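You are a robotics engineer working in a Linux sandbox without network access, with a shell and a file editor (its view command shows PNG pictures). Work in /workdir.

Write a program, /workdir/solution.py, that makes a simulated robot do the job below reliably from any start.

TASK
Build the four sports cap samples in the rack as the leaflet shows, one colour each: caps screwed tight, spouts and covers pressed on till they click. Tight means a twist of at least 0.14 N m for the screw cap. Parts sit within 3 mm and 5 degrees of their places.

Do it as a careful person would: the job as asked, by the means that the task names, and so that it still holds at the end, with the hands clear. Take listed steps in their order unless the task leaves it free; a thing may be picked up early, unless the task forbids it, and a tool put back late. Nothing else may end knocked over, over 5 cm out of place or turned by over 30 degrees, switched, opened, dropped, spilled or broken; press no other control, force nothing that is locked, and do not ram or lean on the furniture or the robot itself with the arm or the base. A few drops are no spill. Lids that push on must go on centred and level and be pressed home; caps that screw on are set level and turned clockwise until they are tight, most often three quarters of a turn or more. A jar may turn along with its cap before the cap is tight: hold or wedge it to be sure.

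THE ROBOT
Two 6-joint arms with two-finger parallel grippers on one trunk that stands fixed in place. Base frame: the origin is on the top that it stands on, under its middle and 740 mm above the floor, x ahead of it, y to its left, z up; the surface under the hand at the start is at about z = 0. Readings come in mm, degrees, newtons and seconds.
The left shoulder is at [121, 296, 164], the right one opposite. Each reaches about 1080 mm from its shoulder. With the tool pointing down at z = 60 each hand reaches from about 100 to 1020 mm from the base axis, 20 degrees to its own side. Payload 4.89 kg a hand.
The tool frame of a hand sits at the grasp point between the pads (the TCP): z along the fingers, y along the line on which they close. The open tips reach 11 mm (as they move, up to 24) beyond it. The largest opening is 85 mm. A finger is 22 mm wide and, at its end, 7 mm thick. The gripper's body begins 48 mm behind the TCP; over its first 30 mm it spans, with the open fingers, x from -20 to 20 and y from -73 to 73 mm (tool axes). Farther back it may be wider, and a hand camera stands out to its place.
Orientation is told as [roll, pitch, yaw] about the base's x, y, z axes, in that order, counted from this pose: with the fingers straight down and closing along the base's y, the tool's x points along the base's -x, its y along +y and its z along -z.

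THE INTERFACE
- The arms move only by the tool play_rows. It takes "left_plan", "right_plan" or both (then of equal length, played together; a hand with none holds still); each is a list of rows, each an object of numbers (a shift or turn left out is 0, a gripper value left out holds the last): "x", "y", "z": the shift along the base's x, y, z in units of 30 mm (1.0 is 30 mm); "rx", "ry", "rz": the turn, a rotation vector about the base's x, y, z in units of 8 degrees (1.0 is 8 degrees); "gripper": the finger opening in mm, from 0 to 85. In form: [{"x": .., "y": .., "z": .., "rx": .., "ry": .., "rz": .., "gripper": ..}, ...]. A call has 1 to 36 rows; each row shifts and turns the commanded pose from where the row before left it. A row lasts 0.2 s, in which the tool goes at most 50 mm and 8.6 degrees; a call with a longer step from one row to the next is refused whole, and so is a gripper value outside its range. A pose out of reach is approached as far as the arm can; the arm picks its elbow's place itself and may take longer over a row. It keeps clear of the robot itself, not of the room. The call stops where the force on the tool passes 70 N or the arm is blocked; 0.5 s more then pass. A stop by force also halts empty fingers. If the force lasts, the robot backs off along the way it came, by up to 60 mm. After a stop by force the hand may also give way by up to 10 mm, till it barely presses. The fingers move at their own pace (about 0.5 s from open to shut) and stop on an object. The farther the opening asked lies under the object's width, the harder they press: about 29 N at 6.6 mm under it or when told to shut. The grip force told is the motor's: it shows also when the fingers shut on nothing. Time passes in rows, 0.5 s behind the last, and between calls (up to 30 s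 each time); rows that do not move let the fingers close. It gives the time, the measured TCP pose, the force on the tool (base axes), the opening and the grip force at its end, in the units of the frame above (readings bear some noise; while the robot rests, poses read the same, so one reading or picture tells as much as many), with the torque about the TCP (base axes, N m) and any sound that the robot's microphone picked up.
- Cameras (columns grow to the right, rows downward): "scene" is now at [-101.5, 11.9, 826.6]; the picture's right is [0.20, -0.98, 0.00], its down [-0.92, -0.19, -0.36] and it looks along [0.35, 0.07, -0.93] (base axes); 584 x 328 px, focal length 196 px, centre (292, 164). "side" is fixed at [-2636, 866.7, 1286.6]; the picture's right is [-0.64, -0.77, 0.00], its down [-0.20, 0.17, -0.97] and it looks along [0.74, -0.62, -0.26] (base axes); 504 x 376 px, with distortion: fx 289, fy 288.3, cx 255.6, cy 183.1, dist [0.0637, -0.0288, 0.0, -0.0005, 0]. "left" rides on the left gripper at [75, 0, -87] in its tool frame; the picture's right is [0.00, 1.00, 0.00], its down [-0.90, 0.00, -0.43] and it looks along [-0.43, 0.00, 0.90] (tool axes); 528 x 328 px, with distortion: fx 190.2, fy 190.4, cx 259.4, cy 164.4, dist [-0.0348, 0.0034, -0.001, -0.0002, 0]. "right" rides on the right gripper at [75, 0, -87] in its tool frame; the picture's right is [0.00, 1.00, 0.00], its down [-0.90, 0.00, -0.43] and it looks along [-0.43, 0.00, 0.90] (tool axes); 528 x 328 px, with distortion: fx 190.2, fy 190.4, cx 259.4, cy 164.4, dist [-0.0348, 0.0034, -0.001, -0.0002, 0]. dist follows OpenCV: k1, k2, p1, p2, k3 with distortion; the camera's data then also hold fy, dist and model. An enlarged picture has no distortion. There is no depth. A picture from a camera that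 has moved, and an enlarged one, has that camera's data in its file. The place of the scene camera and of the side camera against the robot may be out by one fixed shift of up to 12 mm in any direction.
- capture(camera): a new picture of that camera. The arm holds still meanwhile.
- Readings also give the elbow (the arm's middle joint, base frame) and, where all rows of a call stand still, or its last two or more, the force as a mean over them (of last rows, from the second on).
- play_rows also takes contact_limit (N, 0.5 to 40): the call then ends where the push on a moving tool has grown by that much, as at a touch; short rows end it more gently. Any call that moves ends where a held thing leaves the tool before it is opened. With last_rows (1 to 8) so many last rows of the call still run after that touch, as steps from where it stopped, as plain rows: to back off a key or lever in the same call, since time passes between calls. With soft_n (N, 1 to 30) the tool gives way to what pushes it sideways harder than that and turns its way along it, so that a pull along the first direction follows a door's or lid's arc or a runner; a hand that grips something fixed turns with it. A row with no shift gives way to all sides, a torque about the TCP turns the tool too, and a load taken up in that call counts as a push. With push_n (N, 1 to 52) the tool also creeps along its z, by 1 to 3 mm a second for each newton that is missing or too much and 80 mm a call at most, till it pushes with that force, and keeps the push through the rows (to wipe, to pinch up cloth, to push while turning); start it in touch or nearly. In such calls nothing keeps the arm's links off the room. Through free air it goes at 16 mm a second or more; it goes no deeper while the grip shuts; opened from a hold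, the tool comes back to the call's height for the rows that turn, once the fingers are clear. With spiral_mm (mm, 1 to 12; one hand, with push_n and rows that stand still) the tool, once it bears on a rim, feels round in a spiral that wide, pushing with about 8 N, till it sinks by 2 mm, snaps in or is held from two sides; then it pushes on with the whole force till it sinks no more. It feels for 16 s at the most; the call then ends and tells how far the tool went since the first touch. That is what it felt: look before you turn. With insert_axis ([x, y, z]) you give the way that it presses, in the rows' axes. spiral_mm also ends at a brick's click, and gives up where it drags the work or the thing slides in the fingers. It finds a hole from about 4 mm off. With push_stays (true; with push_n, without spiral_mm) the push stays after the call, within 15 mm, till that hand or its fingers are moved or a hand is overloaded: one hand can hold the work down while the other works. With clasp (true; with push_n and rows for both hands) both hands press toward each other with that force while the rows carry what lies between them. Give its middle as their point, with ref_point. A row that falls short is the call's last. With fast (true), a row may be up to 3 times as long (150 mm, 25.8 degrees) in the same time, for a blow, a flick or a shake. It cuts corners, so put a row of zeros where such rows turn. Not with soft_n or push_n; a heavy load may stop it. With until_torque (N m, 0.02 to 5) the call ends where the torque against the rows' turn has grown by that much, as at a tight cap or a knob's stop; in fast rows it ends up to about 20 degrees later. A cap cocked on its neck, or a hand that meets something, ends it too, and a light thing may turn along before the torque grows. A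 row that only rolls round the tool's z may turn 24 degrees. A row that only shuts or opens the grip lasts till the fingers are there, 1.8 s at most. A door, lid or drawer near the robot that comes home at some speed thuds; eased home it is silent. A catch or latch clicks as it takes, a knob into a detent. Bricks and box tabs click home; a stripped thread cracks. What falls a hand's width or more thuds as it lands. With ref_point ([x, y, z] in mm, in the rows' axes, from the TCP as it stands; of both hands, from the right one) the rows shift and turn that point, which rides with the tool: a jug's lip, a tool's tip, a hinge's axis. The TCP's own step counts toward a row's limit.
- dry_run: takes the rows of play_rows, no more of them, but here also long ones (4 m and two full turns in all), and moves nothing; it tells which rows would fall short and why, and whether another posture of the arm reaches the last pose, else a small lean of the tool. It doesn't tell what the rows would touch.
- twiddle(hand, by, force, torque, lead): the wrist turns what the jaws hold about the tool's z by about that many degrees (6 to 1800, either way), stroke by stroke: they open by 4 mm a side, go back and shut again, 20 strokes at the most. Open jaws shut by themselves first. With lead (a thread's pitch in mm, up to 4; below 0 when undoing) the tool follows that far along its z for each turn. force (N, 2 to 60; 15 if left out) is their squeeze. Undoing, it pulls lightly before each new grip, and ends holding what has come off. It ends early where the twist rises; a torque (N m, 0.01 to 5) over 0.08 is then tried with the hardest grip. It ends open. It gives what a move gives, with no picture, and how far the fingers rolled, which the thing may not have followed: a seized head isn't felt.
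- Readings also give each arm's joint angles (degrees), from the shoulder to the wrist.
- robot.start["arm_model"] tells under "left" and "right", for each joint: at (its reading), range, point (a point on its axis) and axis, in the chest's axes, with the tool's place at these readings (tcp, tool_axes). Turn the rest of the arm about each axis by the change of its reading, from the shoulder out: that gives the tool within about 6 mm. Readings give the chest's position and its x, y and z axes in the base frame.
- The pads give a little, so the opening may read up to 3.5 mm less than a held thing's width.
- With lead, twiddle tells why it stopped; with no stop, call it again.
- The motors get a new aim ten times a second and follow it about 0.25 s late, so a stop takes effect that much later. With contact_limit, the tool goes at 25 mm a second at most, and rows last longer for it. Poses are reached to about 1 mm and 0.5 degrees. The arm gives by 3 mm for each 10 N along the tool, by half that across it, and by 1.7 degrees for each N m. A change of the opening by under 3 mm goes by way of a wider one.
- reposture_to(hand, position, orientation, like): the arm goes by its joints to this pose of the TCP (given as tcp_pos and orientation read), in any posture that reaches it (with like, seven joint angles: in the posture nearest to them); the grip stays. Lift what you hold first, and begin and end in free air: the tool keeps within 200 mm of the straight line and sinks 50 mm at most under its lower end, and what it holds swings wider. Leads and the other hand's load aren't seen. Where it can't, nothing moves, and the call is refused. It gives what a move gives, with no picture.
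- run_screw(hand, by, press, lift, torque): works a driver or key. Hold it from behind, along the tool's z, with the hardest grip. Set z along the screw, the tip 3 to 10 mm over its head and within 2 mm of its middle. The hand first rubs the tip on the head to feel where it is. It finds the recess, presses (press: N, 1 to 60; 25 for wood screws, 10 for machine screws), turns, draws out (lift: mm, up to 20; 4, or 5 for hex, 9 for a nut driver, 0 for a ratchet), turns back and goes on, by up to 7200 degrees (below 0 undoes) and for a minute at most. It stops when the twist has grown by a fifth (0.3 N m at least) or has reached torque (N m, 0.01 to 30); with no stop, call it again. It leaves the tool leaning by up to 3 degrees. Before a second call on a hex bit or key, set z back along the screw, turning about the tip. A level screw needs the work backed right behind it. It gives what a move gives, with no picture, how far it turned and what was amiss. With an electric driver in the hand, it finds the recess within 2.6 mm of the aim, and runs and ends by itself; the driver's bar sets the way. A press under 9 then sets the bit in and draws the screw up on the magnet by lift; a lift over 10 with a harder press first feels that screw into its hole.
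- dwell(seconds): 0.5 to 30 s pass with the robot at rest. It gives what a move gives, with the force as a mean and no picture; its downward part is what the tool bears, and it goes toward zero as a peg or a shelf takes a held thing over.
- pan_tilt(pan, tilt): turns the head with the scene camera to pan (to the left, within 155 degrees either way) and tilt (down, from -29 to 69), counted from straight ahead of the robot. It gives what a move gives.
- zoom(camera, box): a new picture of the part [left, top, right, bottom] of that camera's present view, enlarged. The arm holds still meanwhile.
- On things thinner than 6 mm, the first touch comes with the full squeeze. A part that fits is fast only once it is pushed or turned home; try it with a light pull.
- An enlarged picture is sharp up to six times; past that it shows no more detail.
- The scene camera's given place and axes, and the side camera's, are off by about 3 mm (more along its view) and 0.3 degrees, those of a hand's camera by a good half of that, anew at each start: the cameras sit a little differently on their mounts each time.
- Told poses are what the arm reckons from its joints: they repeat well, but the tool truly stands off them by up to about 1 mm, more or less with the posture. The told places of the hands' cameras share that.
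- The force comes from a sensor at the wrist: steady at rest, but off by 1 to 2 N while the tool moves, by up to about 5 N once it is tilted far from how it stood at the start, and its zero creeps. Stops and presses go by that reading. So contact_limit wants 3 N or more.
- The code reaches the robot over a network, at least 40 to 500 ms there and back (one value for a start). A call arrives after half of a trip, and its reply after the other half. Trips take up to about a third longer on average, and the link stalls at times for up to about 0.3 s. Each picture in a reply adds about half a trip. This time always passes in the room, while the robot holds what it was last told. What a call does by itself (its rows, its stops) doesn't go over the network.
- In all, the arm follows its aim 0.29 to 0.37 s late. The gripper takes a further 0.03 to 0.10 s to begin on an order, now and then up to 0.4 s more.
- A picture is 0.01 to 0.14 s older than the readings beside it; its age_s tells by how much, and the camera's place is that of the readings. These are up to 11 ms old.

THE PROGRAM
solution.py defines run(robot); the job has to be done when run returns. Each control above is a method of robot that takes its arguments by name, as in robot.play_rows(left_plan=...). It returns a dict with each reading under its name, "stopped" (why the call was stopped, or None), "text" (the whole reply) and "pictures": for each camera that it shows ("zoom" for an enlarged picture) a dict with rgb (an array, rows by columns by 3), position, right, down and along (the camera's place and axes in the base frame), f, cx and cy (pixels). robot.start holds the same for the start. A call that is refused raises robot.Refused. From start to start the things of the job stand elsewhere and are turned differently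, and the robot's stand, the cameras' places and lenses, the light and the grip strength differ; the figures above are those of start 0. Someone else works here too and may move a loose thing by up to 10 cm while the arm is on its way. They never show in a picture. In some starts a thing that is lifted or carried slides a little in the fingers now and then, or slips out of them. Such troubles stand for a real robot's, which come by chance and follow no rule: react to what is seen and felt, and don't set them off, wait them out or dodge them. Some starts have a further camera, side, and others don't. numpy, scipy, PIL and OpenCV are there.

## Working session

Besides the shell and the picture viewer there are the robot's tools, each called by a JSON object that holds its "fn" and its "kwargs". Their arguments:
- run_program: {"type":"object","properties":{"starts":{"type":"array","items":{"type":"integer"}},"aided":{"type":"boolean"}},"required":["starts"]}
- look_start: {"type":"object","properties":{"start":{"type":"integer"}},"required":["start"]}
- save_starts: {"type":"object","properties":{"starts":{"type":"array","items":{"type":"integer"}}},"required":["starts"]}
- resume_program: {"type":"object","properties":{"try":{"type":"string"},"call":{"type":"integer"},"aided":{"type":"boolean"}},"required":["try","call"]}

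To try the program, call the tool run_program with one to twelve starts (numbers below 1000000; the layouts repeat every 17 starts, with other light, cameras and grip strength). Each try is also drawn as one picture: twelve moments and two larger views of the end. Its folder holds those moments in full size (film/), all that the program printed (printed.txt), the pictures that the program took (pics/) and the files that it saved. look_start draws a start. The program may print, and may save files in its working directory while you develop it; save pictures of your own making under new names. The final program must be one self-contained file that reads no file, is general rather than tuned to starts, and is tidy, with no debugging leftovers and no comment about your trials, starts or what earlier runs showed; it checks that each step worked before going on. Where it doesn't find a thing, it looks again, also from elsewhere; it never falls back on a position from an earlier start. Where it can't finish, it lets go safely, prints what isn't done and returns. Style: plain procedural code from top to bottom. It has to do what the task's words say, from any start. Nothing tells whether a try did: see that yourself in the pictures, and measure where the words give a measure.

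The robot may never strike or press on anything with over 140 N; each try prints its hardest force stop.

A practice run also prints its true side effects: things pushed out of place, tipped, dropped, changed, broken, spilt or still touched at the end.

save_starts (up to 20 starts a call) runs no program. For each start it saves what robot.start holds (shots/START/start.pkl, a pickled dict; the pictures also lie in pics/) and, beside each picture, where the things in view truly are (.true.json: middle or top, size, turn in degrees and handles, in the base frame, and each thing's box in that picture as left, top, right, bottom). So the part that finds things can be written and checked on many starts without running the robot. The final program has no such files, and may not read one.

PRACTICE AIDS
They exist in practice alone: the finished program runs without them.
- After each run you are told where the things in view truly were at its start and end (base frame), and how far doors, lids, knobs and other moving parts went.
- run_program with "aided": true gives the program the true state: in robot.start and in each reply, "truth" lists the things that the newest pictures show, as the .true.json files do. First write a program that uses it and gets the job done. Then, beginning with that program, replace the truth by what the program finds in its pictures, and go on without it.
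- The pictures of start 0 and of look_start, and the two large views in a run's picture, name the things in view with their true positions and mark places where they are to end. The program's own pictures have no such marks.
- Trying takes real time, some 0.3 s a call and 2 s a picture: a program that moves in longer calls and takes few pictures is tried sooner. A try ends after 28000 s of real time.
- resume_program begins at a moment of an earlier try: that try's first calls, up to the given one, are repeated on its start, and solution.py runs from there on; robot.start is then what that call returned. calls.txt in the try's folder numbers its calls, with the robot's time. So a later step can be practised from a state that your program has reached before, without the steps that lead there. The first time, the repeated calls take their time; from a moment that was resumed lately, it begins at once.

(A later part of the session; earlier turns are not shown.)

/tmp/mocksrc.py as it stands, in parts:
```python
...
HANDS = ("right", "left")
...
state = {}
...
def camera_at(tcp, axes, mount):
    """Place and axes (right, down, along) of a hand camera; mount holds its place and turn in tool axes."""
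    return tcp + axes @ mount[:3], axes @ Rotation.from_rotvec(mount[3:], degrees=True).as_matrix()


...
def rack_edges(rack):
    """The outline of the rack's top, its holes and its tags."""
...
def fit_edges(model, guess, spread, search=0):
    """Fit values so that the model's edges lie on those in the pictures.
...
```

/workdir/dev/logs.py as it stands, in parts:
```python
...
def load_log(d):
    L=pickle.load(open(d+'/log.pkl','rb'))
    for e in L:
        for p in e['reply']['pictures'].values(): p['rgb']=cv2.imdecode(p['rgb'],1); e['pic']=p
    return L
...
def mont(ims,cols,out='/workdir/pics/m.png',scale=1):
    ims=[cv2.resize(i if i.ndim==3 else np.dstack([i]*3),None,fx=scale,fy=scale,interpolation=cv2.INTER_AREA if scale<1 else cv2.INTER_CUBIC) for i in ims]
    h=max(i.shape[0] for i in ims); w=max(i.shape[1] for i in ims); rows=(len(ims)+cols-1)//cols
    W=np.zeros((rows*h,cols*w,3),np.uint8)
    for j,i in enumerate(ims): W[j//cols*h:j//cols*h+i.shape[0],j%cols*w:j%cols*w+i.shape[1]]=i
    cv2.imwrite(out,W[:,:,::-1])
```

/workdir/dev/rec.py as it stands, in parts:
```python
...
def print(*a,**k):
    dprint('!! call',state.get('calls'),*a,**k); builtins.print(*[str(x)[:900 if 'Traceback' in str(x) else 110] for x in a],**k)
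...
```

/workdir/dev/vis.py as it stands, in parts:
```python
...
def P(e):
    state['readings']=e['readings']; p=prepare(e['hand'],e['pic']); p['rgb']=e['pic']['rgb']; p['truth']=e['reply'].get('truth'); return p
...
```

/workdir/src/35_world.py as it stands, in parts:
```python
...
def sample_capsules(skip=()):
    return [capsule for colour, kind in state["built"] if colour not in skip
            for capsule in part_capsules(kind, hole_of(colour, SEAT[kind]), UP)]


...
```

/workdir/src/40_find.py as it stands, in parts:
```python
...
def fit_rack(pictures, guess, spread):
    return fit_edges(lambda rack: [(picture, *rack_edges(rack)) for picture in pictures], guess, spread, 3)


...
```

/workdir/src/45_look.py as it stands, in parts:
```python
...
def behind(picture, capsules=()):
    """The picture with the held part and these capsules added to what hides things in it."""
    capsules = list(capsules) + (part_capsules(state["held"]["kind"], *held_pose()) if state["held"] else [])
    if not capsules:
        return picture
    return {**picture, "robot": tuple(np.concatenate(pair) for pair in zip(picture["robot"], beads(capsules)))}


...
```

```bash
cd /workdir; ls dev runs; cat dev/t_cal.py dev/vis.py dev/logs.py dev/mockrun.py
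```

```text
dev:
base.py
chk.py
consts_tmp.py
e1.py
e10.py
e11.py
e12.py
e13.py
e14.py
e15.py
e16.py
e17.py
e18.py
e2.py
e3.py
e4.py
e5.py
e6.py
e7.py
e8.py
e9.py
ed.py
feas.py
fit1.py
fit2.py
heat.py
kin.py
layouts.py
logs.py
mock.py
mockrun.py
nbv.py
pic.py
reach.py
rec.py
src_027
t_cal.py
t_case.py
t_dim.py
t_find.py
t_heat.py
t_held.py
t_lab.py
t_pre.py
t_pre2.py
t_slides.py
t_track.py
t_ver.py
tmp_help.py
vis.py

runs:
002_start0
003_start4
004_start4
005_start4
006_start4
007_start4
008_start4
009_start4
010_start4
011_start4
012_start4
013_start4
014_start4
015_start4
016_start4
017_start4
018_start4
019_start4
020_start4
021_start4
022_start4
023_start4
024_start4
025_start0
025_start14
025_start5
025_start7
026_start0
026_start14
026_start16
026_start2
026_start3
026_start5
026_start6
026_start7
027_start1
027_start16
027_start5
028_start102
028_start104
028_start105
028_start106
028_start107
028_start108
028_start109
028_start110
028_start111
028_start112
028_start113
028_start118
from vis import *
L=load_log('/workdir/runs/028_start102'); C=[e for e in L if e['tag'][2]=='calibrate']
state.update(C[0]['state']); ps=[P(e) for e in C]; print(state['rack'],[ (e['readings']['left_tcp_pos'],e['readings']['left_orientation']) for e in C], [(t['centre'],t['yaw']) for t in C[0]['reply']['truth'] if t['name']=='sample rack'])
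def model(values):
    seats = [dict(zip(("eye", "axes"), camera_at(*picture["tool"], values[3:]))) for picture in ps]
    return [({**picture, **seat}, *rack_edges(values[:3])) for picture, seat in zip(ps, seats)]
v=np.r_[state['rack'],state['mount']['left']]; v0=v.copy()
for s in (3,0,0,0,0):
    v,met=fit_edges(model,v,(7,7,2,2,2,3,.3,.3,.3),s); print((v-v0).round(2),met)
    if s==0 and 'V' not in dir(): V=v.copy()
ims=[overlay(m[0],m[1:],2) for m in model(v)]
# shoulder overlay
e=[e for e in L if e['call']==90][0]; state.update(e['state']); p=P(e); im=cv2.resize(p['rgb'],None,fx=2,fy=2)
f=forward('left',joints_of('left')); v_=f['v'][0]; a,b=frame_of(v_,UP)
for off,r in ((-60,60),(0,60),(20,60),(50,52),(72,30)):
    im=overlay(p,(*circle(f['shoulder'][0]+off*v_,a,b,r,80),np.ones(80,bool)) ,2,im) if 0 else im
    px=project(p,circle(f['shoulder'][0]+off*v_,a,b,r,80)[0])
    for x,y in px*2: cv2.circle(im,(int(x),int(y)),2,(255,0,255),-1)
ims.append(im)
mont(ims,2,scale=.8)
import sys; sys.path.insert(0,'/workdir/dev')
from logs import *
import os
for f in sorted(os.listdir('/workdir/src')):
    if f.endswith('.py'): exec(compile(open('/workdir/src/'+f).read(),f,'exec'))
NOM=np.r_[75,0,-87,Rotation.from_matrix(np.array([[0,1,0],[-0.9028,0,-0.4301],[-0.4301,0,0.9028]]).T).as_rotvec(degrees=True)]
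state['mount']={h:NOM.copy() for h in HANDS}
def P(e):
    state['readings']=e['readings']; p=prepare(e['hand'],e['pic']); p['rgb']=e['pic']['rgb']; p['truth']=e['reply'].get('truth'); return p
def overlay(pic,edges,scale=2,im=None,col=(255,0,255)):
    if im is None: im=cv2.resize(pic['rgb'],None,fx=scale,fy=scale,interpolation=cv2.INTER_CUBIC)
    pts,_,vis=edges; px=project(pic,pts); vis=vis&~hidden(pic['eye'],pts,pic['robot'])
    for x,y in (px[vis]+.5)*scale-.5: cv2.circle(im,(int(x*8),int(y*8)),7,col,-1,cv2.LINE_AA,3)
    return im
def crop(im,pic,P3,r,scale):
    x,y=((project(pic,P3)+.5)*scale).astype(int); im=cv2.copyMakeBorder(im,r,r,r,r,0); return im[y:y+2*r,x:x+2*r]
import pickle,cv2,numpy as np,glob,sys
sys.path.insert(0,'/workdir/dev')
from layouts import layout
def load_log(d):
    L=pickle.load(open(d+'/log.pkl','rb'))
    for e in L:
        for p in e['reply']['pictures'].values(): p['rgb']=cv2.imdecode(p['rgb'],1); e['pic']=p
    return L
def all_truth(L,s):
    T=layout(s%17)
    for e in L:
        for t in e['reply'].get('truth',[]):
            if not any(u['name']==t['name'] and np.allclose(u['centre'],t['centre'],atol=4) for u in T): T.append(t)
    return T
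def mont(ims,cols,out='/workdir/pics/m.png',scale=1):
    ims=[cv2.resize(i if i.ndim==3 else np.dstack([i]*3),None,fx=scale,fy=scale,interpolation=cv2.INTER_AREA if scale<1 else cv2.INTER_CUBIC) for i in ims]
    h=max(i.shape[0] for i in ims); w=max(i.shape[1] for i in ims); rows=(len(ims)+cols-1)//cols
    W=np.zeros((rows*h,cols*w,3),np.uint8)
    for j,i in enumerate(ims): W[j//cols*h:j//cols*h+i.shape[0],j%cols*w:j%cols*w+i.shape[1]]=i
    cv2.imwrite(out,W[:,:,::-1])
import sys,time,glob,io,contextlib
sys.path.insert(0,'/workdir/dev')
from mock import *
from logs import load_log,all_truth
import os
NM={'screw cap':'cap','spout':'spout','dust cover':'cover'}
def full_layout(n):
    f=f'/workdir/dev/layout_{n%17}.json'
    if os.path.exists(f): import json; return json.load(open(f))
    return all_truth(load_log(f'/workdir/runs/026_start{n}'),n) if os.path.exists(f'/workdir/runs/026_start{n}') else layout(n)
def go(n,verbose=False):
    G={}; src='\n\n'.join(open(f).read() for f in sorted(glob.glob('/workdir/src/*.py')))
    src=''.join(l for l in src.splitlines(True) if not l.rstrip().endswith('#DEV')); open('/tmp/mocksrc.py','w').write(src)
    exec(compile(src,'/tmp/mocksrc.py','exec'),G); m=Mock(n,G); T=full_layout(n); S=G['state']; UP=G['UP']; ev=[]
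    def survey():
        for h,x,y,yaw in G['SURVEYS'][0][-1:]: G['go_to'](h,G['inverse'](h,[x,y,400],G['tool_axes'](yaw),1)[0],85)
        L=([t for t in T if t['name']=='leaflet']+[dict(yaw=-90,centre=[560,100,0])])[0]; A=G['rot'](UP,L['yaw']+90)@G['rot']([0,1,0],27)
        S['boxes']['leaflet']=(np.r_[L['centre'][:2],0]-96.5*G['heading'](L['yaw']+90)+A@(G['LEAFLET_SIZE']*[.45,0,.5]),A,G['LEAFLET_SIZE']/2)
        K=[t for t in T if t['name']=='sample rack'][0]; G['set_rack'](np.array([*K['centre'][:2],K['yaw']])); S['holes']=dict(zip(G['COLOURS'],G['HOLES']))
        P=[t for t in T if t['name']=='preform']; S['slots']=dict(zip(('blue','yellow','grey','red'),G['SLOTS']))
        G['set_cradle'](np.array([*np.mean([t['centre'] for t in P],0)[:2],P[0]['yaw']]))
        for name,k in NM.items():
            for c,t in zip(G['COLOURS'],[t for t in T if t['name']==name]): S['loose'][c,k]=(np.r_[t['centre'][:2],0.],UP)
        S['floor']=135
    def locate(h,c,k): m.width=G['GRIP_WIDTH'][k]; return S['loose'][c,k]
    _build=G['build']
    def build(c,k):
        if (c,k) not in S['loose']: ev.append('?'); S['built'].append((c,k)); return True
        S['turned']=0; t=m.r['clock']; r=_build(c,k); return r
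    _follow=G['follow']
    def follow(h,poses,grip=None,**o):
        if 'until_torque' in o and S['turned']+6*len(poses)>650: poses=poses[:max(2,(650-S['turned'])//6+1)]
        if 'contact_limit' in o and S['held'] and S['held']['kind']=='cap' and len(poses)>14: poses=poses[:-6]
        r=_follow(h,poses,grip,**o)
        if 'contact_limit' in o: S['sounds']='snap'
        if 'until_torque' in o:
            S['turned']+=6*len(poses); ev.append(str(6*len(poses)))
            if S['turned']>650: S['aim'][h]=None; return 'torque'
        return r
    _mount=G['mount']; _sd=G['set_down']
    def mount(h,c,k): ev.append(h[0].upper()+('' if G['joints_of'](h)[4]>0 else '-')); _mount(h,c,k); ev[-1]+=('' if G['joints_of'](h)[4]>0 else '~')
    def set_down(h): ev.append('(move %s %s)'%(h,S['held']['kind'])); _sd(h)
    G.update(survey=survey,locate=locate,build=build,follow=follow,mount=mount,set_down=set_down,look=lambda *a:dict(robot=(np.zeros((0,3)),np.zeros(0))),check_held=lambda p:1,check_rack=lambda p:None,fit_sample=lambda p,c,k,*a:(UP,G['SEAT'][k]),calibrate=lambda h:None)
    t=time.time(); G['run'](m); print('start',n,'clock %.0f calls %d cpu %.0f'%(m.r['clock'],m.calls,time.time()-t),' '.join(ev),flush=True)
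for n in sys.argv[1:]: go(int(n))
```

```bash
cd /workdir && export OMP_NUM_THREADS=1 OPENBLAS_NUM_THREADS=1 && cat > dev/t_cal2.py <<'E'
from vis import *
for d in sorted(glob.glob('/workdir/runs/02[78]_*')):
    L=load_log(d)
    for h in HANDS:
        C=[e for e in L if e['tag'][2]=='calibrate' and e['hand']==h][:3]
        if not C: continue
        state.update(C[0]['state']); pictures=[behind(P(e),sample_capsules()) for e in C]
        T=[(t['centre'],t['yaw']) for e in C for t in e['reply'].get('truth',[]) if t['name']=='sample rack']
        def model(values):
            seats = [dict(zip(("eye", "axes"), camera_at(*picture["tool"], values[3:]))) for picture in pictures]
            return [({**picture, **seat}, *rack_edges(values[:3])) for picture, seat in zip(pictures, seats)]
        v0=np.r_[state['rack'],state['mount'][h]]; v=v0.copy()
        for s in (3,0,0): v,met=fit_edges(model,v,(7,7,2,2,2,3,.3,.3,.3),s)
        F=[fit_rack([p],state['rack'],(9,9,2)) for p in pictures]; places=np.array([f[0] for f in F])
        rows = np.concatenate([np.c_[np.eye(2), -picture["tool"][1][:2, :2]] for picture in pictures])
        sol = np.linalg.lstsq(rows, places[:, :2].ravel(),rcond=None)[0]
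        w=np.r_[sol[:2],places[:,2].mean(),state['mount'][h]+np.r_[sol[2:],0,0,0,0]]
        for s in (0,0): w,met2=fit_edges(model,w,(7,7,2,2,2,3,.3,.3,.3),s)
        print(d[-9:],h[0],len(C),'old',(v-v0)[3:].round(2),round(met,2),'| new',(w-v0)[3:].round(2),round(met2,2),'single',[round(f[1],2) for f in F],'err',(w[:2]-T[0][0][:2]).round(1) if T else None)
E
cd dev && python3 t_cal2.py
```

```text
27_start1 l 3 old [ 1.59 -1.89  0.61 -0.36  0.02 -0.23] 0.95 | new [ 1.39 -1.73  0.54 -0.31  0.03 -0.15] 0.95 single [0.87, 0.98, 0.99] err [-0.5 -0.2]
7_start16 l 3 old [ 1.46 -2.05  0.39 -0.29 -0.19  0.04] 0.94 | new [ 1.31 -2.07  0.34 -0.27 -0.16 -0.01] 0.94 single [0.87, 0.94, 1.0] err [-0.4 -0.1]
27_start5 l 3 old [ 2.04  0.24 -0.51  0.2  -0.21 -0.08] 0.94 | new [ 2.05  0.18 -0.51  0.19 -0.2  -0.11] 0.94 single [0.89, 0.94, 1.0] err [-0.1 -0.5]
_start102 l 3 old [-0.66 -1.    0.81 -0.01 -0.33 -0.06] 0.58 | new [ 1.3  -3.06  0.64  0.13 -0.31 -0.15] 0.92 single [0.86, 0.93, 0.98] err [-0.4 -0. ]
_start104 l 3 old [ 0.11 -1.83  1.09 -0.26 -0.05  0.04] 0.98 | new [-0.01 -1.83  1.05 -0.24 -0.03  0.02] 0.98 single [0.97, 0.97, 0.98] err [-0.7 -0.3]
_start105 r 3 old [ 0.35 -1.87 -2.41 -0.02  0.2   0.13] 0.89 | new [ 0.51 -1.95 -2.37 -0.06  0.19  0.08] 0.89 single [0.7, 0.83, 0.76] err [-1.3  0.3]
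_start105 l 3 old [ 1.02 -0.05 -0.44 -0.33 -0.26  0.01] 0.94 | new [ 0.89 -0.03 -0.48 -0.3  -0.24 -0.01] 0.94 single [0.82, 0.9, 0.94] err [0.5 0.4]
_start106 l 3 old [ 1.63 -0.76 -2.93 -0.12  0.04 -0.23] 0.94 | new [ 1.6  -0.65 -2.94 -0.11  0.03 -0.15] 0.94 single [0.53, 0.76, 0.66] err [-0.1  0.1]
_start107 l 3 old [ 2.83 -0.83 -1.22  0.01 -0.19 -0.02] 0.97 | new [ 2.8  -0.89 -1.23  0.01 -0.18 -0.05] 0.97 single [0.85, 0.91, 0.91] err [ 0.  -0.3]
_start108 r 3 old [ 0.89 -2.22 -3.79 -0.3   0.17  0.2 ] 0.94 | new [ 0.8  -2.22 -3.82 -0.28  0.19  0.16] 0.94 single [0.47, 0.75, 0.59] err [-0.7 -0.3]
_start108 l 3 old [-0.3   2.97  0.66 -0.11 -0.11 -0.09] 0.95 | new [-0.36  3.07  0.63 -0.08 -0.12 -0.01] 0.95 single [0.91, 0.97, 1.0] err [-0.1  0.2]
_start109 l 3 old [ 1.29 -2.22 -0.22 -0.48 -0.26  0.11] 0.96 | new [ 1.09 -2.24 -0.29 -0.44 -0.22  0.05] 0.96 single [0.85, 0.92, 0.96] err [0.9 1.2]
_start110 r 3 old [ 0.17 -1.83 -3.19 -0.09 -0.07  0.05] 0.92 | new [ 0.07 -1.92 -3.23 -0.08 -0.04 -0.02] 0.92 single [0.67, 0.69, 0.68] err [-0.3  0. ]
_start110 l 3 old [-2.38 -0.19  1.69 -0.24 -0.15  0.  ] 0.96 | new [-2.59 -0.18  1.62 -0.2  -0.11  0.03] 0.96 single [0.88, 0.98, 0.86] err [-0.3  0.5]
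_start111 l 3 old [ 0.82 -0.6   0.86  0.01 -0.15  0.02] 0.9 | new [ 0.79 -0.66  0.85  0.   -0.14 -0.02] 0.9 single [0.86, 0.88, 0.91] err [-0.1 -0.1]
_start112 r 3 old [-0.2  -0.7   0.85 -0.   -0.09  0.02] 0.9 | new [-0.2  -0.79  0.84 -0.01 -0.07 -0.02] 0.9 single [0.79, 0.97, 0.96] err [-1.   0.8]
_start112 l 3 old [ 0.98 -0.28 -0.12 -0.04 -0.1   0.06] 0.96 | new [ 0.95 -0.32 -0.13 -0.04 -0.09  0.03] 0.96 single [0.9, 0.95, 1.0] err [-0.4  0.7]
_start113 r 3 old [-0.44  0.15  1.5   0.07 -0.09 -0.03] 0.22 | new [ 1.42 -0.08 -1.96 -0.07  0.04  0.04] 0.17 single [0.25, 0.28, 0.23] err [-33.8  -4.2]
_start113 l 3 old [ 3.2  -0.77  1.84 -0.4  -0.18 -0.05] 0.97 | new [ 3.01 -0.69  1.78 -0.35 -0.16 -0.03] 0.97 single [0.88, 0.97, 0.87] err [-0.2  0.3]
_start118 l 3 old [ 1.42 -1.06 -0.24 -0.33 -0.22 -0.  ] 0.94 | new [ 1.19 -1.01 -0.31 -0.28 -0.19 -0.01] 0.94 single [0.85, 0.95, 0.99] err [-0.4 -0.3]
```

```bash
cd /workdir && head -c 2500 runs/028_start113/dev.txt; echo; ls runs/028_start113 | head; head -c 600 runs/028_start113/calls.txt; cat dev/t_track.py
```

```text
missing []
== blue preform 65.0calibrate left 3 [ 3.2  -0.77  1.84 -0.4  -0.18 -0.05]
  cradle [-0.5 -0.7  0.1] 0.67 0.71  width 22.7  held [ 0.4  0.9  0.4 -0.2] 0.78 2  rack [0.8 0.4 0.1] 0.98  foot 19.5  [ 0.3 -4.1 -0.1]   rack [-0.4  0.1  0.3] 0.59  sample [-0.2 -0.7 -0.9] 0.76
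== red preform 152.5  cradle [-0.1 -0.1 -0.1] 0.62 0.66  width 22.7  held [ 0.1  1.2 -0.   0. ] 0.72 2  rack [ 0.1 -0.7 -0.6] 0.96  foot 20.7  [ 0.2 -0.6 -0.6]   rack [-0.2 -0.9  0.1] 0.68  sample [-0.   0.9 -0.4] 0.78
== yellow preform 194.5  cradle [ 0.  -0.1  0.1] 0.67 0.77  width 22.7  held [ 0.5  0.6 -0.1 -0.1] 0.68 2  rack [-0.2  1.2  0.3] 0.99  foot 19.0  [-0.5 -4.5  0.4]   rack [0.6 0.  0.1] 0.79  sample [-0.1 -0.1 -0.5] 0.78
== grey preform 236.3  cradle [ 0.6 -0.4 -0.7] 0.55 0.64  width 22.7  held [0.2 1.1 0.4 0.1] 0.69 2  rack [-0.5 -0.6 -0.1] 0.92  foot 20.2  [ 0.1  1.9 -0.8]   rack [ 0.  -0.3  0. ] 0.67  sample [ 0.2  0.5 -0.4] 0.77
== blue cap 278.0  part [-0.7  0.6  0. ] 1.0  width 33.3  held [ 0.3  0.  -0.4  0. ] 0.95 2  rack [-0.2  0.8 -0.2] 1.0  sample [ 0.8 -0.1 -0.2] 0.87  foot 89.4 stopped  [ 0.4 -0.7  1.8] 
  wedge [-3.9 -2.8  8.8] 155 j6 168.6 -> [-6.  -2.5 10.8] j6 18.3 h 88.1 
  wedge [-5.6 -2.6 10. ] 190 j6 18.2 -> [-2.4 -1.6  6.6] j6 -167.1 h 86.2 
  wedge [-7.6  0.2  9.5] 150 j6 -17.2 -> [-1.7  1.2  3.2] j6 -167.3 h 85.4 
  wedge [-6.9  0.   9.1] 335 j6 168.0 -> [-1.  -1.8  0.8] j6 28.0 h 85.9  the torque grew by the amount
  wedge [-7.5 -0.1  9. ] 195 j6 27.7 -> [-2.9 -1.6  0.7] j6 25.2 h 86.0 the torque grew by the amount   rack [ 0.2 -0.1  0.1] 0.73  sample [-1.2  0.  -0.6] 0.84
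== red cap 373.9  part [-1.4 -0.1  0. ] 1.0  width 32.6  held [ 0.3 -0.  -0.5 -0. ] 0.94 2  rack [ 0.4 -0.3 -0.1] 0.9  sample [ 0.2  0.4 -0.3] 0.76  foot 89.4 stopped  [-0.4 -0.3  1.3] 
  wedge [-3.4  0.2  8.4] 335 j6 167.2 -> [-2.5 -0.6  8.8] j6 -162.4 h 86.6 
  wedge [-5.3  0.   9.9] 335 j6 167.0 -> [-1.4 -2.  -0.2] j6 -132.0 h 84.5  the torque grew by the amount
  wedge [-5.5 -1.   9.8] 335 j6 168.2 -> [-2.2 -2.2  0.9] j6 166.8 h 85.7 the torque grew by the amount   rack [ 0.3 -0.4 -0.2] 0.73  sample [-0.2  0.2 -1.2] 0.85
== yellow cap 461.7  part [-0.5 -0.1  0. ] 1.0  width 0.0
!! call 203 yellow cap: the fingers did not get it

!! call 206 yellow cap: it is not where it was

!! call 221 yellow cap: the rack is not where it was
calibrate right 3 [ 2.12 -0.53  0.21 -0.29 -0.11  0.02]
  part [-0.1  1.3 -0. ] 1.0  width 33.6  held [-0.1  0.3 -0.1  0.1] 0.89 2  rack [0.  0.3
calls.txt
dev.txt
film
film.png
log.pkl
pics
printed.txt
solution.py
1 1.4 s play_rows
2 2.6 s play_rows
3 8.3 s play_rows
4 11.9 s play_rows
5 12.9 s play_rows
6 13.2 s zoom
7 18.4 s play_rows
8 19.4 s play_rows
9 19.6 s zoom
10 22.8 s play_rows
11 23.9 s play_rows
12 24.1 s zoom
13 27.9 s play_rows
14 28.9 s play_rows
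15 29.1 s zoom
16 37.5 s play_rows
17 41.8 s play_rows
18 49.9 s play_rows
19 55.9 s play_rows
20 57.0 s play_rows
21 57.2 s zoom
22 64.0 s play_rows
23 65.0 s play_rows
24 65.2 s zoom
25 97.2 s play_rows
26 98.2 s play_rows
27 98.5 s zoom
28 106.1 s play_rows
29 107.1 s play_rows
30 107.3 s zoom
31 110.3 s play_rows
32 111.3 s play_rows
33 111.import pickle,sys,numpy as np
L=pickle.load(open('/workdir/runs/'+sys.argv[1]+'/log.pkl','rb')); last={}
for e in L:
    for t in e['reply'].get('truth') or []:
        if t['name'] in sys.argv[2:]:
            v=np.r_[t['centre'][:2],t['yaw']]
            if t['name'] not in last or np.abs(v-last[t['name']]).max()>3:
                print(e['call'],e['note'],e['tag'][2],t['name'],v,'jL',e['readings']['left_joint angles'][0],'jR',e['readings']['right_joint angles'][0]); last[t['name']]=v
```

```bash
cd /workdir && head -c 3500 runs/028_start109/dev.txt; echo; echo; grep -n '!!' runs/028_start112/dev.txt | cut -c1-150; grep -n '!!' runs/028_start118/dev.txt | cut -c1-150
```

```text
missing []
== blue preform 66.0calibrate left 3 [ 1.29 -2.22 -0.22 -0.48 -0.26  0.11]
  cradle [ 1.3  1.5 -0.3] 0.65 0.71  width 22.9  held [ 1.8 -0.8 -3.1  0.1] 0.66 29  rack [-0.3  0.   0.3] 1.0  foot 18.9  [ 4.3  1.1 -1.8]   rack [0.6 0.6 0.2] 0.72  sample [-1.2 -0.1 -0.9] 0.83
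== red preform 152.1  cradle [ 0.1  1.4 -0.3] 0.66 0.66  width 22.9  held [ 1.9 -0.4 -3.8  0.1] 0.64 29
!! call 66 red preform: it has slid in the fingers
  held [-0.5  0.4 -0.1 -0. ] 0.64 2  rack [-0.5 -0.6 -0.2] 0.96  foot 28.2 stopped  [ 4.2  0.5 -2.5]   rack [-0.4  0.6  0.2] 0.79  sample [-0.1 -0.8 -1. ] 0.8
== yellow preform 194.5  cradle [-0.6  0.5  0. ] 0.6 0.7  width 22.9  held [ 0.4  0.9  0.7 -0.4] 0.61 29  rack [ 0.3 -0.6  0.1] 0.99  foot 19.8  [ 4.1  1.3 -2.1]   rack [ 0.5  0.3 -0. ] 0.77  sample [-0.5 -0.4 -0.8] 0.81
== grey preform 236.9  cradle [ 0.1  1.2 -1.1] 0.59 0.69  width 22.9  held [-0.4  1.4  0.2 -0.3] 0.68 2  rack [-0.9 -1.1 -0.1] 0.91  foot 30.4 stopped  [1.9 5.2 6.1] 
!! call 117 grey preform: it did not enter the hole
  held [-0.1  0.  -0.2 -0.2] 0.67 2  rack [ 0.4 -0.   0.1] 0.96  foot 30.4 stopped  [2.  4.7 6. ] 
!! call 126 grey preform: it did not enter the hole
  held [-1.   2.9  1.4  0.3] 0.72 29  rack [-0.3 -0.5 -0. ] 0.93  foot 30.1 stopped  [1.9 6.2 5.7] 
!! call 134 grey preform: it did not enter the hole
  held [ 0.2 -0.1 -0.  -0. ] 0.72 2  rack [ 0.1 -0.2  0.3] 0.97  foot 29.9 stopped  [1.3 6.5 5.1] 
!! call 143 grey preform: it did not enter the hole
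  held [ 0.  -0.  -0.1 -0. ] 0.75 2  rack [-0.7 -1.   0.2] 0.95  foot 33.4 stopped  [1.9 6.3 5.9] 
!! call 152 grey preform: it did not enter the hole
  held [-0.1  0.1  0.   0.1] 0.69 2  rack [0.8 0.5 0.1] 0.98  foot 29.7 stopped  [1.7 6.3 5. ] 
!! call 160 grey preform: it did not enter the hole
  held [-0.   0.  -0.1 -0. ] 0.72 2  rack [-1.1 -1.2  0.3] 0.94  foot 29.7 stopped  [1.6 6.1 5.3] 
!! call 168 grey preform: it did not enter the hole
  held [-0.   0.  -0.1  0. ] 0.7 2  rack [-0.2 -0.8  0.3] 0.94  foot 32.8 stopped  [0.8 4.7 4.1] 
!! call 176 grey preform: it did not enter the hole
  held [-0.   0.  -0.1  0. ] 0.71 2  rack [ 0.1 -1.   0.3] 0.89  foot 32.9 stopped  [0.7 4.  4. ] 
!! call 186 grey preform: it did not enter the hole

== red cap 371.7  part [ 4.  -0.9 -0. ] 1.0  width 33.1  held [ 0.5  0.2 -0.7 -0.4] 0.95 2  rack [-0.1  0.1  0. ] 0.9  sample [ 0.1 -0.4 -0.6] 0.85  foot 89.1 stopped  [0.9 0.9 1.2] 
  wedge [8.3 0.8 6.2] 340 j6 171.5 -> [6.4 1.  4.2] j6 -164.4 h 86.1 
  wedge [-5.9  0.8  8.9] 335 j6 164.2 -> [-2.7  2.3  0. ] j6 -165.8 h 83.6 
  wedge [3.  1.2 4.7] 335 j6 170.2 -> [1.8 2.1 0.2] j6 155.7 h 86.0 the torque grew by the amount 
  wedge [-5.8  1.8  6.2] 320 j6 150.3 -> [-1.4 -0.6  0.2] j6 147.5 h 86.1 the torque grew by the amount   rack [ 0.3 -0.1 -0.1] 0.69  sample [ 0.5 -0.  -1.2] 0.73
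== blue cap 481.0  part [-2.1 -1.6  0. ] 1.0  width 0.0
!! call 244 blue cap: the fingers did not get it

!! call 247 blue cap: it is not where it was
  part [-1.7 -0.6  0. ] 1.0  width 33.7  held [ 0.1  0.5 -0.4 -0.6] 0.92 2  rack [ 0.  -0.3 -0. ] 0.96  sample [ 0.2  0.4 -0.5] 0.87  foot 89.3 stopped  [1.1 0.  0.4] 
  wedge [7.5 1.9 7.1] 335 j6 170.8 -> [6.9 1.7 4.7] j6 -158.9 h 86.2 
  wedge [2.2 1.1 7.9] 335 j6 170.5 -> [ 3.5 -2.2  0.3] j6 -159.5 h 84.0 
  wedge [2.3 0.6 5.3] 335 j6 170.5 -> [1.9 1.1 1.2] j6 165.5 h 86.2 the torque grew by the amount 
  wedge [-1.   0.2  5.7] 330 j6 165.9 -> [1.4 1.5 0.3] j6 163.1 h 86.0 the torque grew by the amount   rac

13:!! call 164 red cap: stopped in row 2 (left hand): the held thing left the tool; the commanded pose is now the measured one
15:!! call 254 red cap: it is not to be found
17:!! call 329 red cap: no hand can reach it
19:!! call 329 red cap: no hand can reach it
21:!! call 329 red cap: no hand can reach it
23:!! call 329 red cap: no hand can reach it
25:!! call 329 red cap: no hand can reach it
27:!! call 329 red cap: no hand can reach it
29:!! call 329 red cap: no hand can reach it
47:!! call 525 grey cover: no hand can reach it
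49:!! call 525 grey cover: no hand can reach it
51:!! call 525 grey cover: no hand can reach it
53:!! call 525 grey cover: no hand can reach it
55:!! call 525 grey cover: no hand can reach it
57:!! call 525 grey cover: no hand can reach it
59:!! call 525 grey cover: no hand can reach it
61:!! call 525 grey cover: no hand can reach it
63:!! call 525 grey cover: no hand can reach it
65:!! call 526 Not done: grey cover, red cap, red spout, red cover
66:!! call 526 end clock 1393.9 calls 526 cpu 227
6:!! call 90 grey preform: it did not enter the hole
10:!! call 134 blue cap: the fingers did not get it
12:!! call 137 blue cap: it is not where it was
20:!! call 186 yellow cap: stopped in row 14 (left hand): the held thing left the tool; the commanded pose is now the measured one
37:!! call 334 blue spout: stopped in row 9 (left hand): the held thing left the tool; the commanded pose is now the measured one
39:!! call 337 blue spout: no hand can reach it
41:!! call 337 blue spout: no hand can reach it
43:!! call 337 blue spout: no hand can reach it
45:!! call 337 blue spout: no hand can reach it
47:!! call 337 blue spout: no hand can reach it
49:!! call 337 blue spout: no hand can reach it
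51:!! call 337 blue spout: no hand can reach it
53:!! call 337 blue spout: no hand can reach it
60:!! call 444 Not done: blue spout, blue cover
61:!! call 444 end clock 924.9 calls 444 cpu 67
```

```bash
cd /workdir/dev && export OMP_NUM_THREADS=1 OPENBLAS_NUM_THREADS=1 && sed -n 9,16p ../runs/028_start112/dev.txt | cut -c1-400; sed -n 18,22p ../runs/028_start118/dev.txt | cut -c1-300; sed -n 35,38p ../runs/028_start118/dev.txt | cut -c1-300; cat > t_tmp.py <<'E'
from vis import *
for n,lo,hi in ((112,150,335),(118,178,215),(118,325,340)):
    L=load_log(f'/workdir/runs/028_start{n}')
    for e in L:
        if lo<=e['call']<=hi:
            S=e['state']; h=e['hand']
            print(n,e['call'],e['tag'][1:4],h,np.round(e['readings'][h+'_tcp_pos']),{k[0][0]+k[1][:3]:(v[0].round().tolist(),v[1].round(1).tolist()) for k,v in S['loose'].items() if k==S['note']}, len(S['loose']))
E
python3 t_tmp.py | cut -c1-200
```

```text
  wedge [ 0.8 -6.4  5. ] 335 j6 165.5 -> [ 1.3 -1.1  2. ] j6 -120.5 h 83.6  the torque grew by the amount
  wedge [1.5 6.4 7.4] 335 j6 169.3 -> [1.6 3.1 2.9] j6 167.0 h 84.8 the torque grew by the amount   rack [0.5 2.7 0.1] 0.69  sample [-0.   0.2 -1.5] 0.71
== red cap 387.0  part [ 0.7 -1.2  0. ] 1.0  width 33.7  HEARD thud call 163

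!! call 164 red cap: stopped in row 2 (left hand): the held thing left the tool; the commanded pose is now the measured one

!! call 254 red cap: it is not to be found

== yellow cap 393.0  part [-0.4 -0.8  0. ] 1.0  width 33.3  HEARD thud call 186

!! call 186 yellow cap: stopped in row 14 (left hand): the held thing left the tool; the commanded pose is now the measured one
  part [-0.3 -0.5  0. ] 1.0  width 33.3  held [ 0.6  0.2 -0.2 -0.6] 0.81 2  rack [-0.5 -0.8 -0.1] 1.0  sample [-0.4  0.1 -0.2] 0.82  foot 89.1 stopped  [0.5 0.  1.3] thud
  wedge [-1.1  0.9  8. ] 330 j6 161.9 -> [-3.1  3.5  7.4] j6 -168.1 h 85.7 
== blue spout 719.0  part [-0.3 -0.8  0. ] 1.0  width 18.9  HEARD thud call 334

!! call 334 blue spout: stopped in row 9 (left hand): the held thing left the tool; the commanded pose is now the measured one

112 155 ['look', 'see_sample', 'fasten'] left [278. -86. 169.] {} 11
112 158 ['look', 'locate', 'pick'] left [370. -60. 169.] {} 10
112 167 ['look', 'search', 'next_step'] left [370. -60. 300.] {} 10
112 170 ['look', 'search', 'next_step'] left [370. -60. 299.] {} 10
112 175 ['survey', 'search', 'next_step'] right [ 400. -400.  400.] {} 10
112 178 ['survey', 'search', 'next_step'] right [500. 150. 400.] {} 10
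112 181 ['survey', 'search', 'next_step'] right [150.  50. 400.] {} 10
112 184 ['survey', 'search', 'next_step'] right [300. 150. 400.] {} 10
112 190 ['survey', 'search', 'next_step'] left [ 300. -249.  399.] {} 10
112 193 ['survey', 'search', 'next_step'] left [351. 451. 399.] {} 10
112 196 ['survey', 'search', 'next_step'] left [401. 351. 400.] {} 10
112 199 ['survey', 'search', 'next_step'] left [150. -99. 399.] {} 10
112 205 ['survey', 'search', 'next_step'] right [300. 300. 400.] {} 10
112 208 ['survey', 'search', 'next_step'] right [300. -99. 399.] {} 10
112 211 ['survey', 'search', 'next_step'] right [ 500. -150.  399.] {} 10
112 214 ['survey', 'search', 'next_step'] right [ 350. -499.  399.] {} 10
112 217 ['look', 'search', 'next_step'] right [330.   0. 300.] {} 10
112 220 ['look', 'search', 'next_step'] right [ 330. -219.  299.] {} 10
112 223 ['look', 'search', 'next_step'] right [540.   0. 299.] {} 10
112 226 ['look', 'search', 'next_step'] right [ 540. -220.  300.] {} 10
112 229 ['look', 'search', 'next_step'] right [120.   0. 300.] {} 10
112 232 ['look', 'search', 'next_step'] right [330. 220. 300.] {} 10
112 235 ['look', 'search', 'next_step'] right [ 120. -219.  300.] {} 10
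112 238 ['look', 'search', 'next_step'] right [540. 220. 299.] {} 10
112 241 ['look', 'search', 'next_step'] right [120. 221. 300.] {} 10
112 244 ['look', 'search', 'next_step'] right [ 330. -439.  299.] {} 10
112 247 ['look', 'search', 'next_step'] right [ 540. -439.  299.] {} 10
112 251 ['look', 'search', 'next_step'] left [331. 442. 299.] {} 10
112 254 ['look', 'search', 'next_step'] left [540. 439. 299.] {} 10
112 257 ['look', 'search', 'next_step'] left [369. -60. 301.] {} 10
112 260 ['look', 'search', 'next_step'] left [369. -60. 301.] {} 10
112 265 ['survey', 'search', 'next_step'] right [ 400. -400.  400.] {} 10
112 268 ['survey', 'search', 'next_step'] right [500. 150. 400.] {} 10
112 271 ['survey', 'search', 'next_step'] right [150.  50. 400.] {} 10
112 274 ['survey', 'search', 'next_step'] right [300. 150. 400.] {} 10
112 280 ['survey', 'search', 'next_step'] left [ 300. -249.  401.] {} 10
112 283 ['survey', 'search', 'next_step'] left [350. 450. 401.] {} 10
112 286 ['survey', 'search', 'next_step'] left [400. 350. 401.] {} 10
112 289 ['survey', 'search', 'next_step'] left [ 150. -100.  401.] {} 10
112 295 ['survey', 'search', 'next_step'] right [299. 299. 399.] {} 10
112 298 ['survey', 'search', 'next_step'] right [ 299. -101.  399.] {} 10
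112 301 ['survey', 'search', 'next_step'] right [ 500. -150.  400.] {} 10
112 304 ['survey', 'search', 'next_step'] right [ 350. -500.  400.] {} 10
112 307 ['look', 'search', 'next_step'] right [330.  -0. 301.] {} 10
112 310 ['look', 'search', 'next_step'] right [ 330. -220.  301.] {} 10
112 313 ['look', 'search', 'next_step'] right [540.  -0. 300.] {} 10
112 316 ['look', 'search', 'next_step'] right [ 540. -220.  300.] {} 10
112 319 ['look', 'search', 'next_step'] right [120.  -1. 300.] {} 10
112 322 ['look', 'search', 'next_step'] right [330. 219. 301.] {} 10
112 325 ['look', 'search', 'next_step'] right [ 120. -220.  301.] {} 10
112 329 ['look', 'search', 'next_step'] right [540. 219. 301.] {} 10
112 332 ['look', 'calibrate', 'fetch'] right [284.  17. 220.] {'ycap': ([191.0, -8.0, 0.0], [0.0, 0.0, 1.0])} 11
112 335 ['look', 'calibrate', 'fetch'] right [284.  16. 220.] {'ycap': ([191.0, -8.0, 0.0], [0.0, 0.0, 1.0])} 11
118 180 ['look', 'locate', 'pick'] left [ 204. -240.  170.] {} 10
118 189 ['look', 'search', 'next_step'] left [254. -21. 301.] {} 10
118 192 ['look', 'locate', 'pick'] left [261. -98. 170.] {} 10
118 200 ['look', 'mount', 'next_step'] left [243.  59. 181.] {} 10
118 325 ['look', 'see_sample', 'fasten'] left [318.  43. 174.] {} 7
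118 328 ['look', 'locate', 'pick'] left [204. -80. 170.] {} 6
118 337 ['look', 'search', 'next_step'] left [383. -92. 300.] {} 6
118 340 ['look', 'locate', 'pick'] left [ 343. -197.  169.] {} 6
```

```bash
cd /workdir/dev && export OMP_NUM_THREADS=1 OPENBLAS_NUM_THREADS=1 && cat > t_tmp.py <<'E'
from vis import *
ims=[]
L=load_log('/workdir/runs/028_start112')
for c in (167,232,329):
    e=[e for e in L if e['call']==c][0]; state.update(e['state']); p=P(e); ims.append(p['rgb'])
    print(c,[(t['name'],t['centre'],t['size']) for t in p['truth'] if np.hypot(t['centre'][0]-407,t['centre'][1]-122)<60], state['loose'].get(('grey','cover')))
e=[e for e in L if e['call']==332][0]; print({k:(v[0].round().tolist(),v[1].round(1).tolist()) for k,v in e['state']['loose'].items()}); print({k:(v[0].round(),) for k,v in e['state']['boxes'].items()}); print({k:(v[0].round(),) for k,v in L[20]['state']['boxes'].items()})
e=L[-1]; print(e['call'],{k:(v[0].round().tolist(),v[1].round(1).tolist()) for k,v in e['state']['loose'].items()},e['state']['rack'])
L=load_log('/workdir/runs/028_start118')
for c in (189,337,340):
    e=[e for e in L if e['call']==c][0]; state.update(e['state']); p=P(e); ims.append(p['rgb'])
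print(state['rack'],{k:(v[0].round().tolist(),v[1].round(1).tolist()) for k,v in e['state']['loose'].items()})
mont(ims,3,scale=.9)
E
python3 t_tmp.py | cut -c1-900
```

```text
167 [('spout', [443.0, 78.0, 9.0], [19.0, 19.0, 18.0]), ('screw cap', [407.0, 122.0, 14.0], [34.0, 34.0, 34.0]), ('spout', [405.0, 145.0, 9.0], [19.0, 19.0, 18.0])] (array([481.90773954, -85.55266476,   0.        ]), array([0., 0., 1.]))
232 [('spout', [443.0, 78.0, 9.0], [19.0, 19.0, 18.0]), ('screw cap', [407.0, 122.0, 14.0], [34.0, 34.0, 34.0]), ('spout', [405.0, 145.0, 9.0], [19.0, 19.0, 18.0])] (array([480.45994687, -83.84100261,  24.        ]), array([ 0.,  0., -1.]))
329 [('spout', [443.0, 78.0, 9.0], [19.0, 19.0, 18.0]), ('screw cap', [407.0, 122.0, 14.0], [34.0, 34.0, 34.0]), ('spout', [405.0, 145.0, 9.0], [19.0, 19.0, 18.0])] (array([487.13335378, -86.15659239,   0.        ]), array([0., 0., 1.]))
{('grey', 'spout'): ([295.0, -183.0, 0.0], [0.0, 0.0, 1.0]), ('grey', 'cover'): ([416.0, -6.0, 14.0], [-0.7, 0.7, 0.0]), ('blue', 'spout'): ([443.0, 78.0, 0.0], [0.0, 0.0, 1.0]), ('blue', 'cover'): ([449.0, -264.0, 0.0], [0.0, 0.0, 1.0]), ('blue', 'cap'): ([311.0, -374.0, 0.0], [0.0, 0.0, 1.0]), ('red', 'cover'): ([404.0, -0.0, -0.0], [0.0, 0.0, 1.0]), ('red', 'spout'): ([397.0, 141.0, 10.0], [0.8, 0.5, 0.0]), ('yellow', 'spout'): ([247.0, -240.0, 0.0], [0.0, 0.0, 1.0]), ('yellow', 'cover'): ([449.0, -324.0, 0.0], [0.0, 0.0, 1.0]), ('yellow', 'cap'): ([191.0, -8.0, 0.0], [0.0, 0.0, 1.0]), ('red', 'cap'): ([402.0, 118.0, 17.0], [1.0, 0.1, 0.0])}
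{'leaflet': (array([648.,  94., 113.]),), 'rack': (array([284.,  17.,  21.]),), 'cradle': (array([211., 284.,  21.]),)}
{'leaflet': (array([648.,  90., 113.]),), 'rack': (array([285.,  13.,  21.]),), 'cradle': (array([211., 284.,  21.]),)}
525 {('grey', 'cover'): ([416.0, -6.0, 14.0], [-0.7, 0.7, 0.0]), ('red', 'cover'): ([404.0, -0.0, -0.0], [0.0, 0.0, 1.0]), ('red', 'spout'): ([397.0, 141.0, 10.0], [0.8, 0.5, 0.0]), ('red', 'cap'): ([402.0, 118.0, 17.0], [1.0, 0.1, 0.0])} [284.07748093  16.04873142  86.01436624]
[350.4088238   42.21365001 180.4010223 ] {('grey', 'cover'): ([489.0, -131.0, 0.0], [0.0, 0.0, 1.0]), ('blue', 'cover'): ([88.0, -85.0, 0.0], [0.0, 0.0, 1.0]), ('red', 'cover'): ([179.0, -17.0, 0.0], [0.0, 0.0, 1.0]), ('yellow', 'cover'): ([332.0, -57.0, 0.0], [0.0, 0.0, 1.0]), ('yellow', 'spout'): ([347.0, -369.0, 0.0], [0.0, 0.0, 1.0]), ('blue', 'spout'): ([365.0, -3.0, 10.0], [1.0, -0.0, 0.0])}
```

View /workdir/pics/m.png

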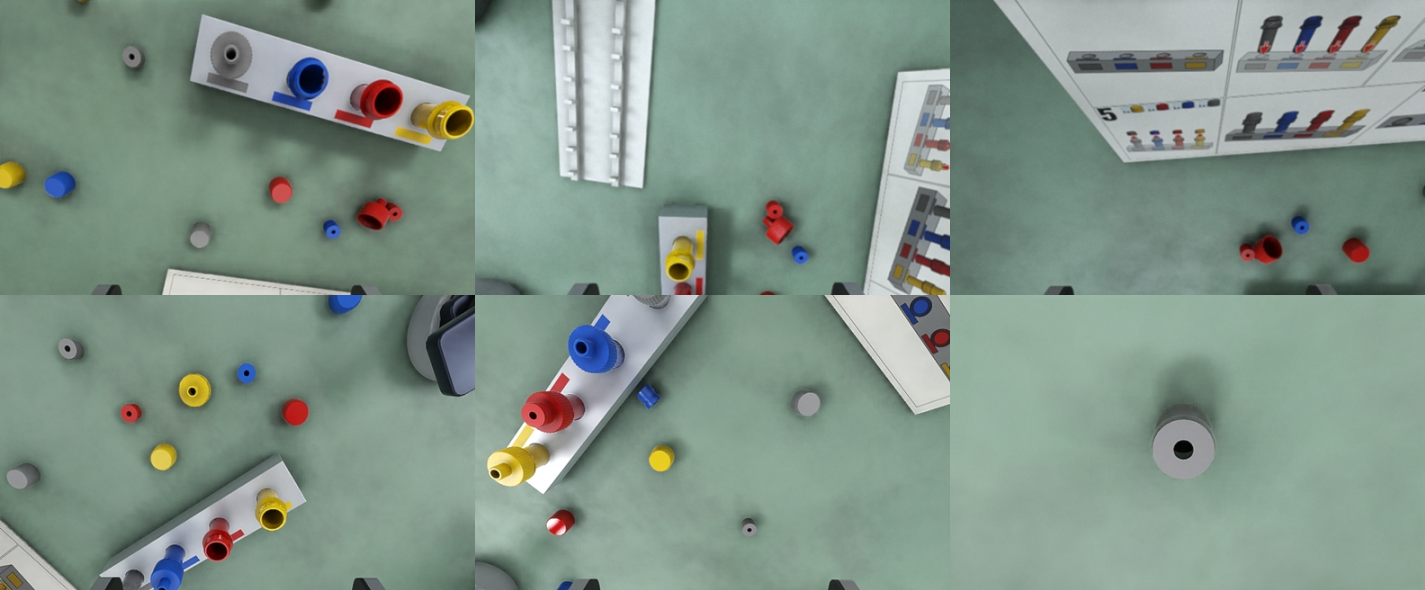

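```bash
cd /workdir/dev && export OMP_NUM_THREADS=1 OPENBLAS_NUM_THREADS=1 && cp -r ../src src_028 && cat > t_tmp.py <<'E'
from vis import *
for n,lo,hi in ((113,195,222),(109,105,127)):
    L=load_log(f'/workdir/runs/028_start{n}')
    for e in L:
        if lo<=e['call']<=hi:
            S=e['state']; h=e['hand']
            print(n,e['call'],e['tag'][1:4],h,np.round(e['readings'][h+'_tcp_pos']),e['readings']['left_joint angles'][0],e['readings']['right_joint angles'][0],S['rack'].round(1),[(t['centre'],t['yaw']) for t in e['reply'].get('truth',[]) if t['name']=='sample rack'])
E
python3 t_tmp.py | cut -c1-220; sed -n 206,214p ../runs/028_start113/calls.txt; cat ed.py
```

```text
113 198 ['look', 'locate', 'pick'] left [ 72. -79. 169.] 73.1 -155.0 [263.7 266.7   3.3] [([264.0, 267.0, 21.0], 3.0)]
113 206 ['look', 'locate', 'pick'] left [ 71. -80. 170.] 73.2 -155.0 [263.7 266.7   3.3] [([264.0, 267.0, 21.0], 3.0)]
113 209 ['look', 'search', 'next_step'] left [ 71. -80. 300.] 73.1 -155.0 [263.7 266.7   3.3] [([264.0, 267.0, 21.0], 3.0)]
113 215 ['look', 'calibrate', 'fetch'] right [263. 267. 220.] -154.9 62.7 [263.7 266.7   3.3] [([304.0, 279.0, 21.0], 0.0)]
113 218 ['look', 'calibrate', 'fetch'] right [263. 267. 220.] -154.9 62.7 [263.7 266.7   3.3] [([304.0, 279.0, 21.0], 0.0)]
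113 221 ['look', 'calibrate', 'fetch'] right [264. 267. 219.] -154.9 62.7 [263.7 266.7   3.3] [([304.0, 279.0, 21.0], 0.0)]
109 112 ['look', 'mount', 'next_step'] left [146. 182. 193.] 62.7 -155.0 [244.1 204.5   7.8] [([244.0, 204.0, 21.0], 8.0)]
109 121 ['look', 'mount', 'next_step'] left [143. 178. 193.] 63.6 -155.0 [243.2 203.4   7.6] [([244.0, 204.0, 21.0], 8.0)]
206 487.9 s zoom
207 490.4 s play_rows
208 491.4 s play_rows
209 491.6 s zoom
210 501.9 s play_rows
211 505.7 s play_rows
212 513.9 s play_rows
213 520.5 s play_rows
214 521.5 s play_rows
def sub(p,pairs):
    p='/workdir/src/'+p; s=open(p).read()
    for a,b in pairs:
        assert a in s,(p,a); s=s.replace(a,b)
    open(p,'w').write(s)
def cut(p,a,b,new):
    p='/workdir/src/'+p; s=open(p).read(); i=s.index(a); j=s.index(b,i) if b else len(s); open(p,'w').write(s[:i]+new+s[j:])
```

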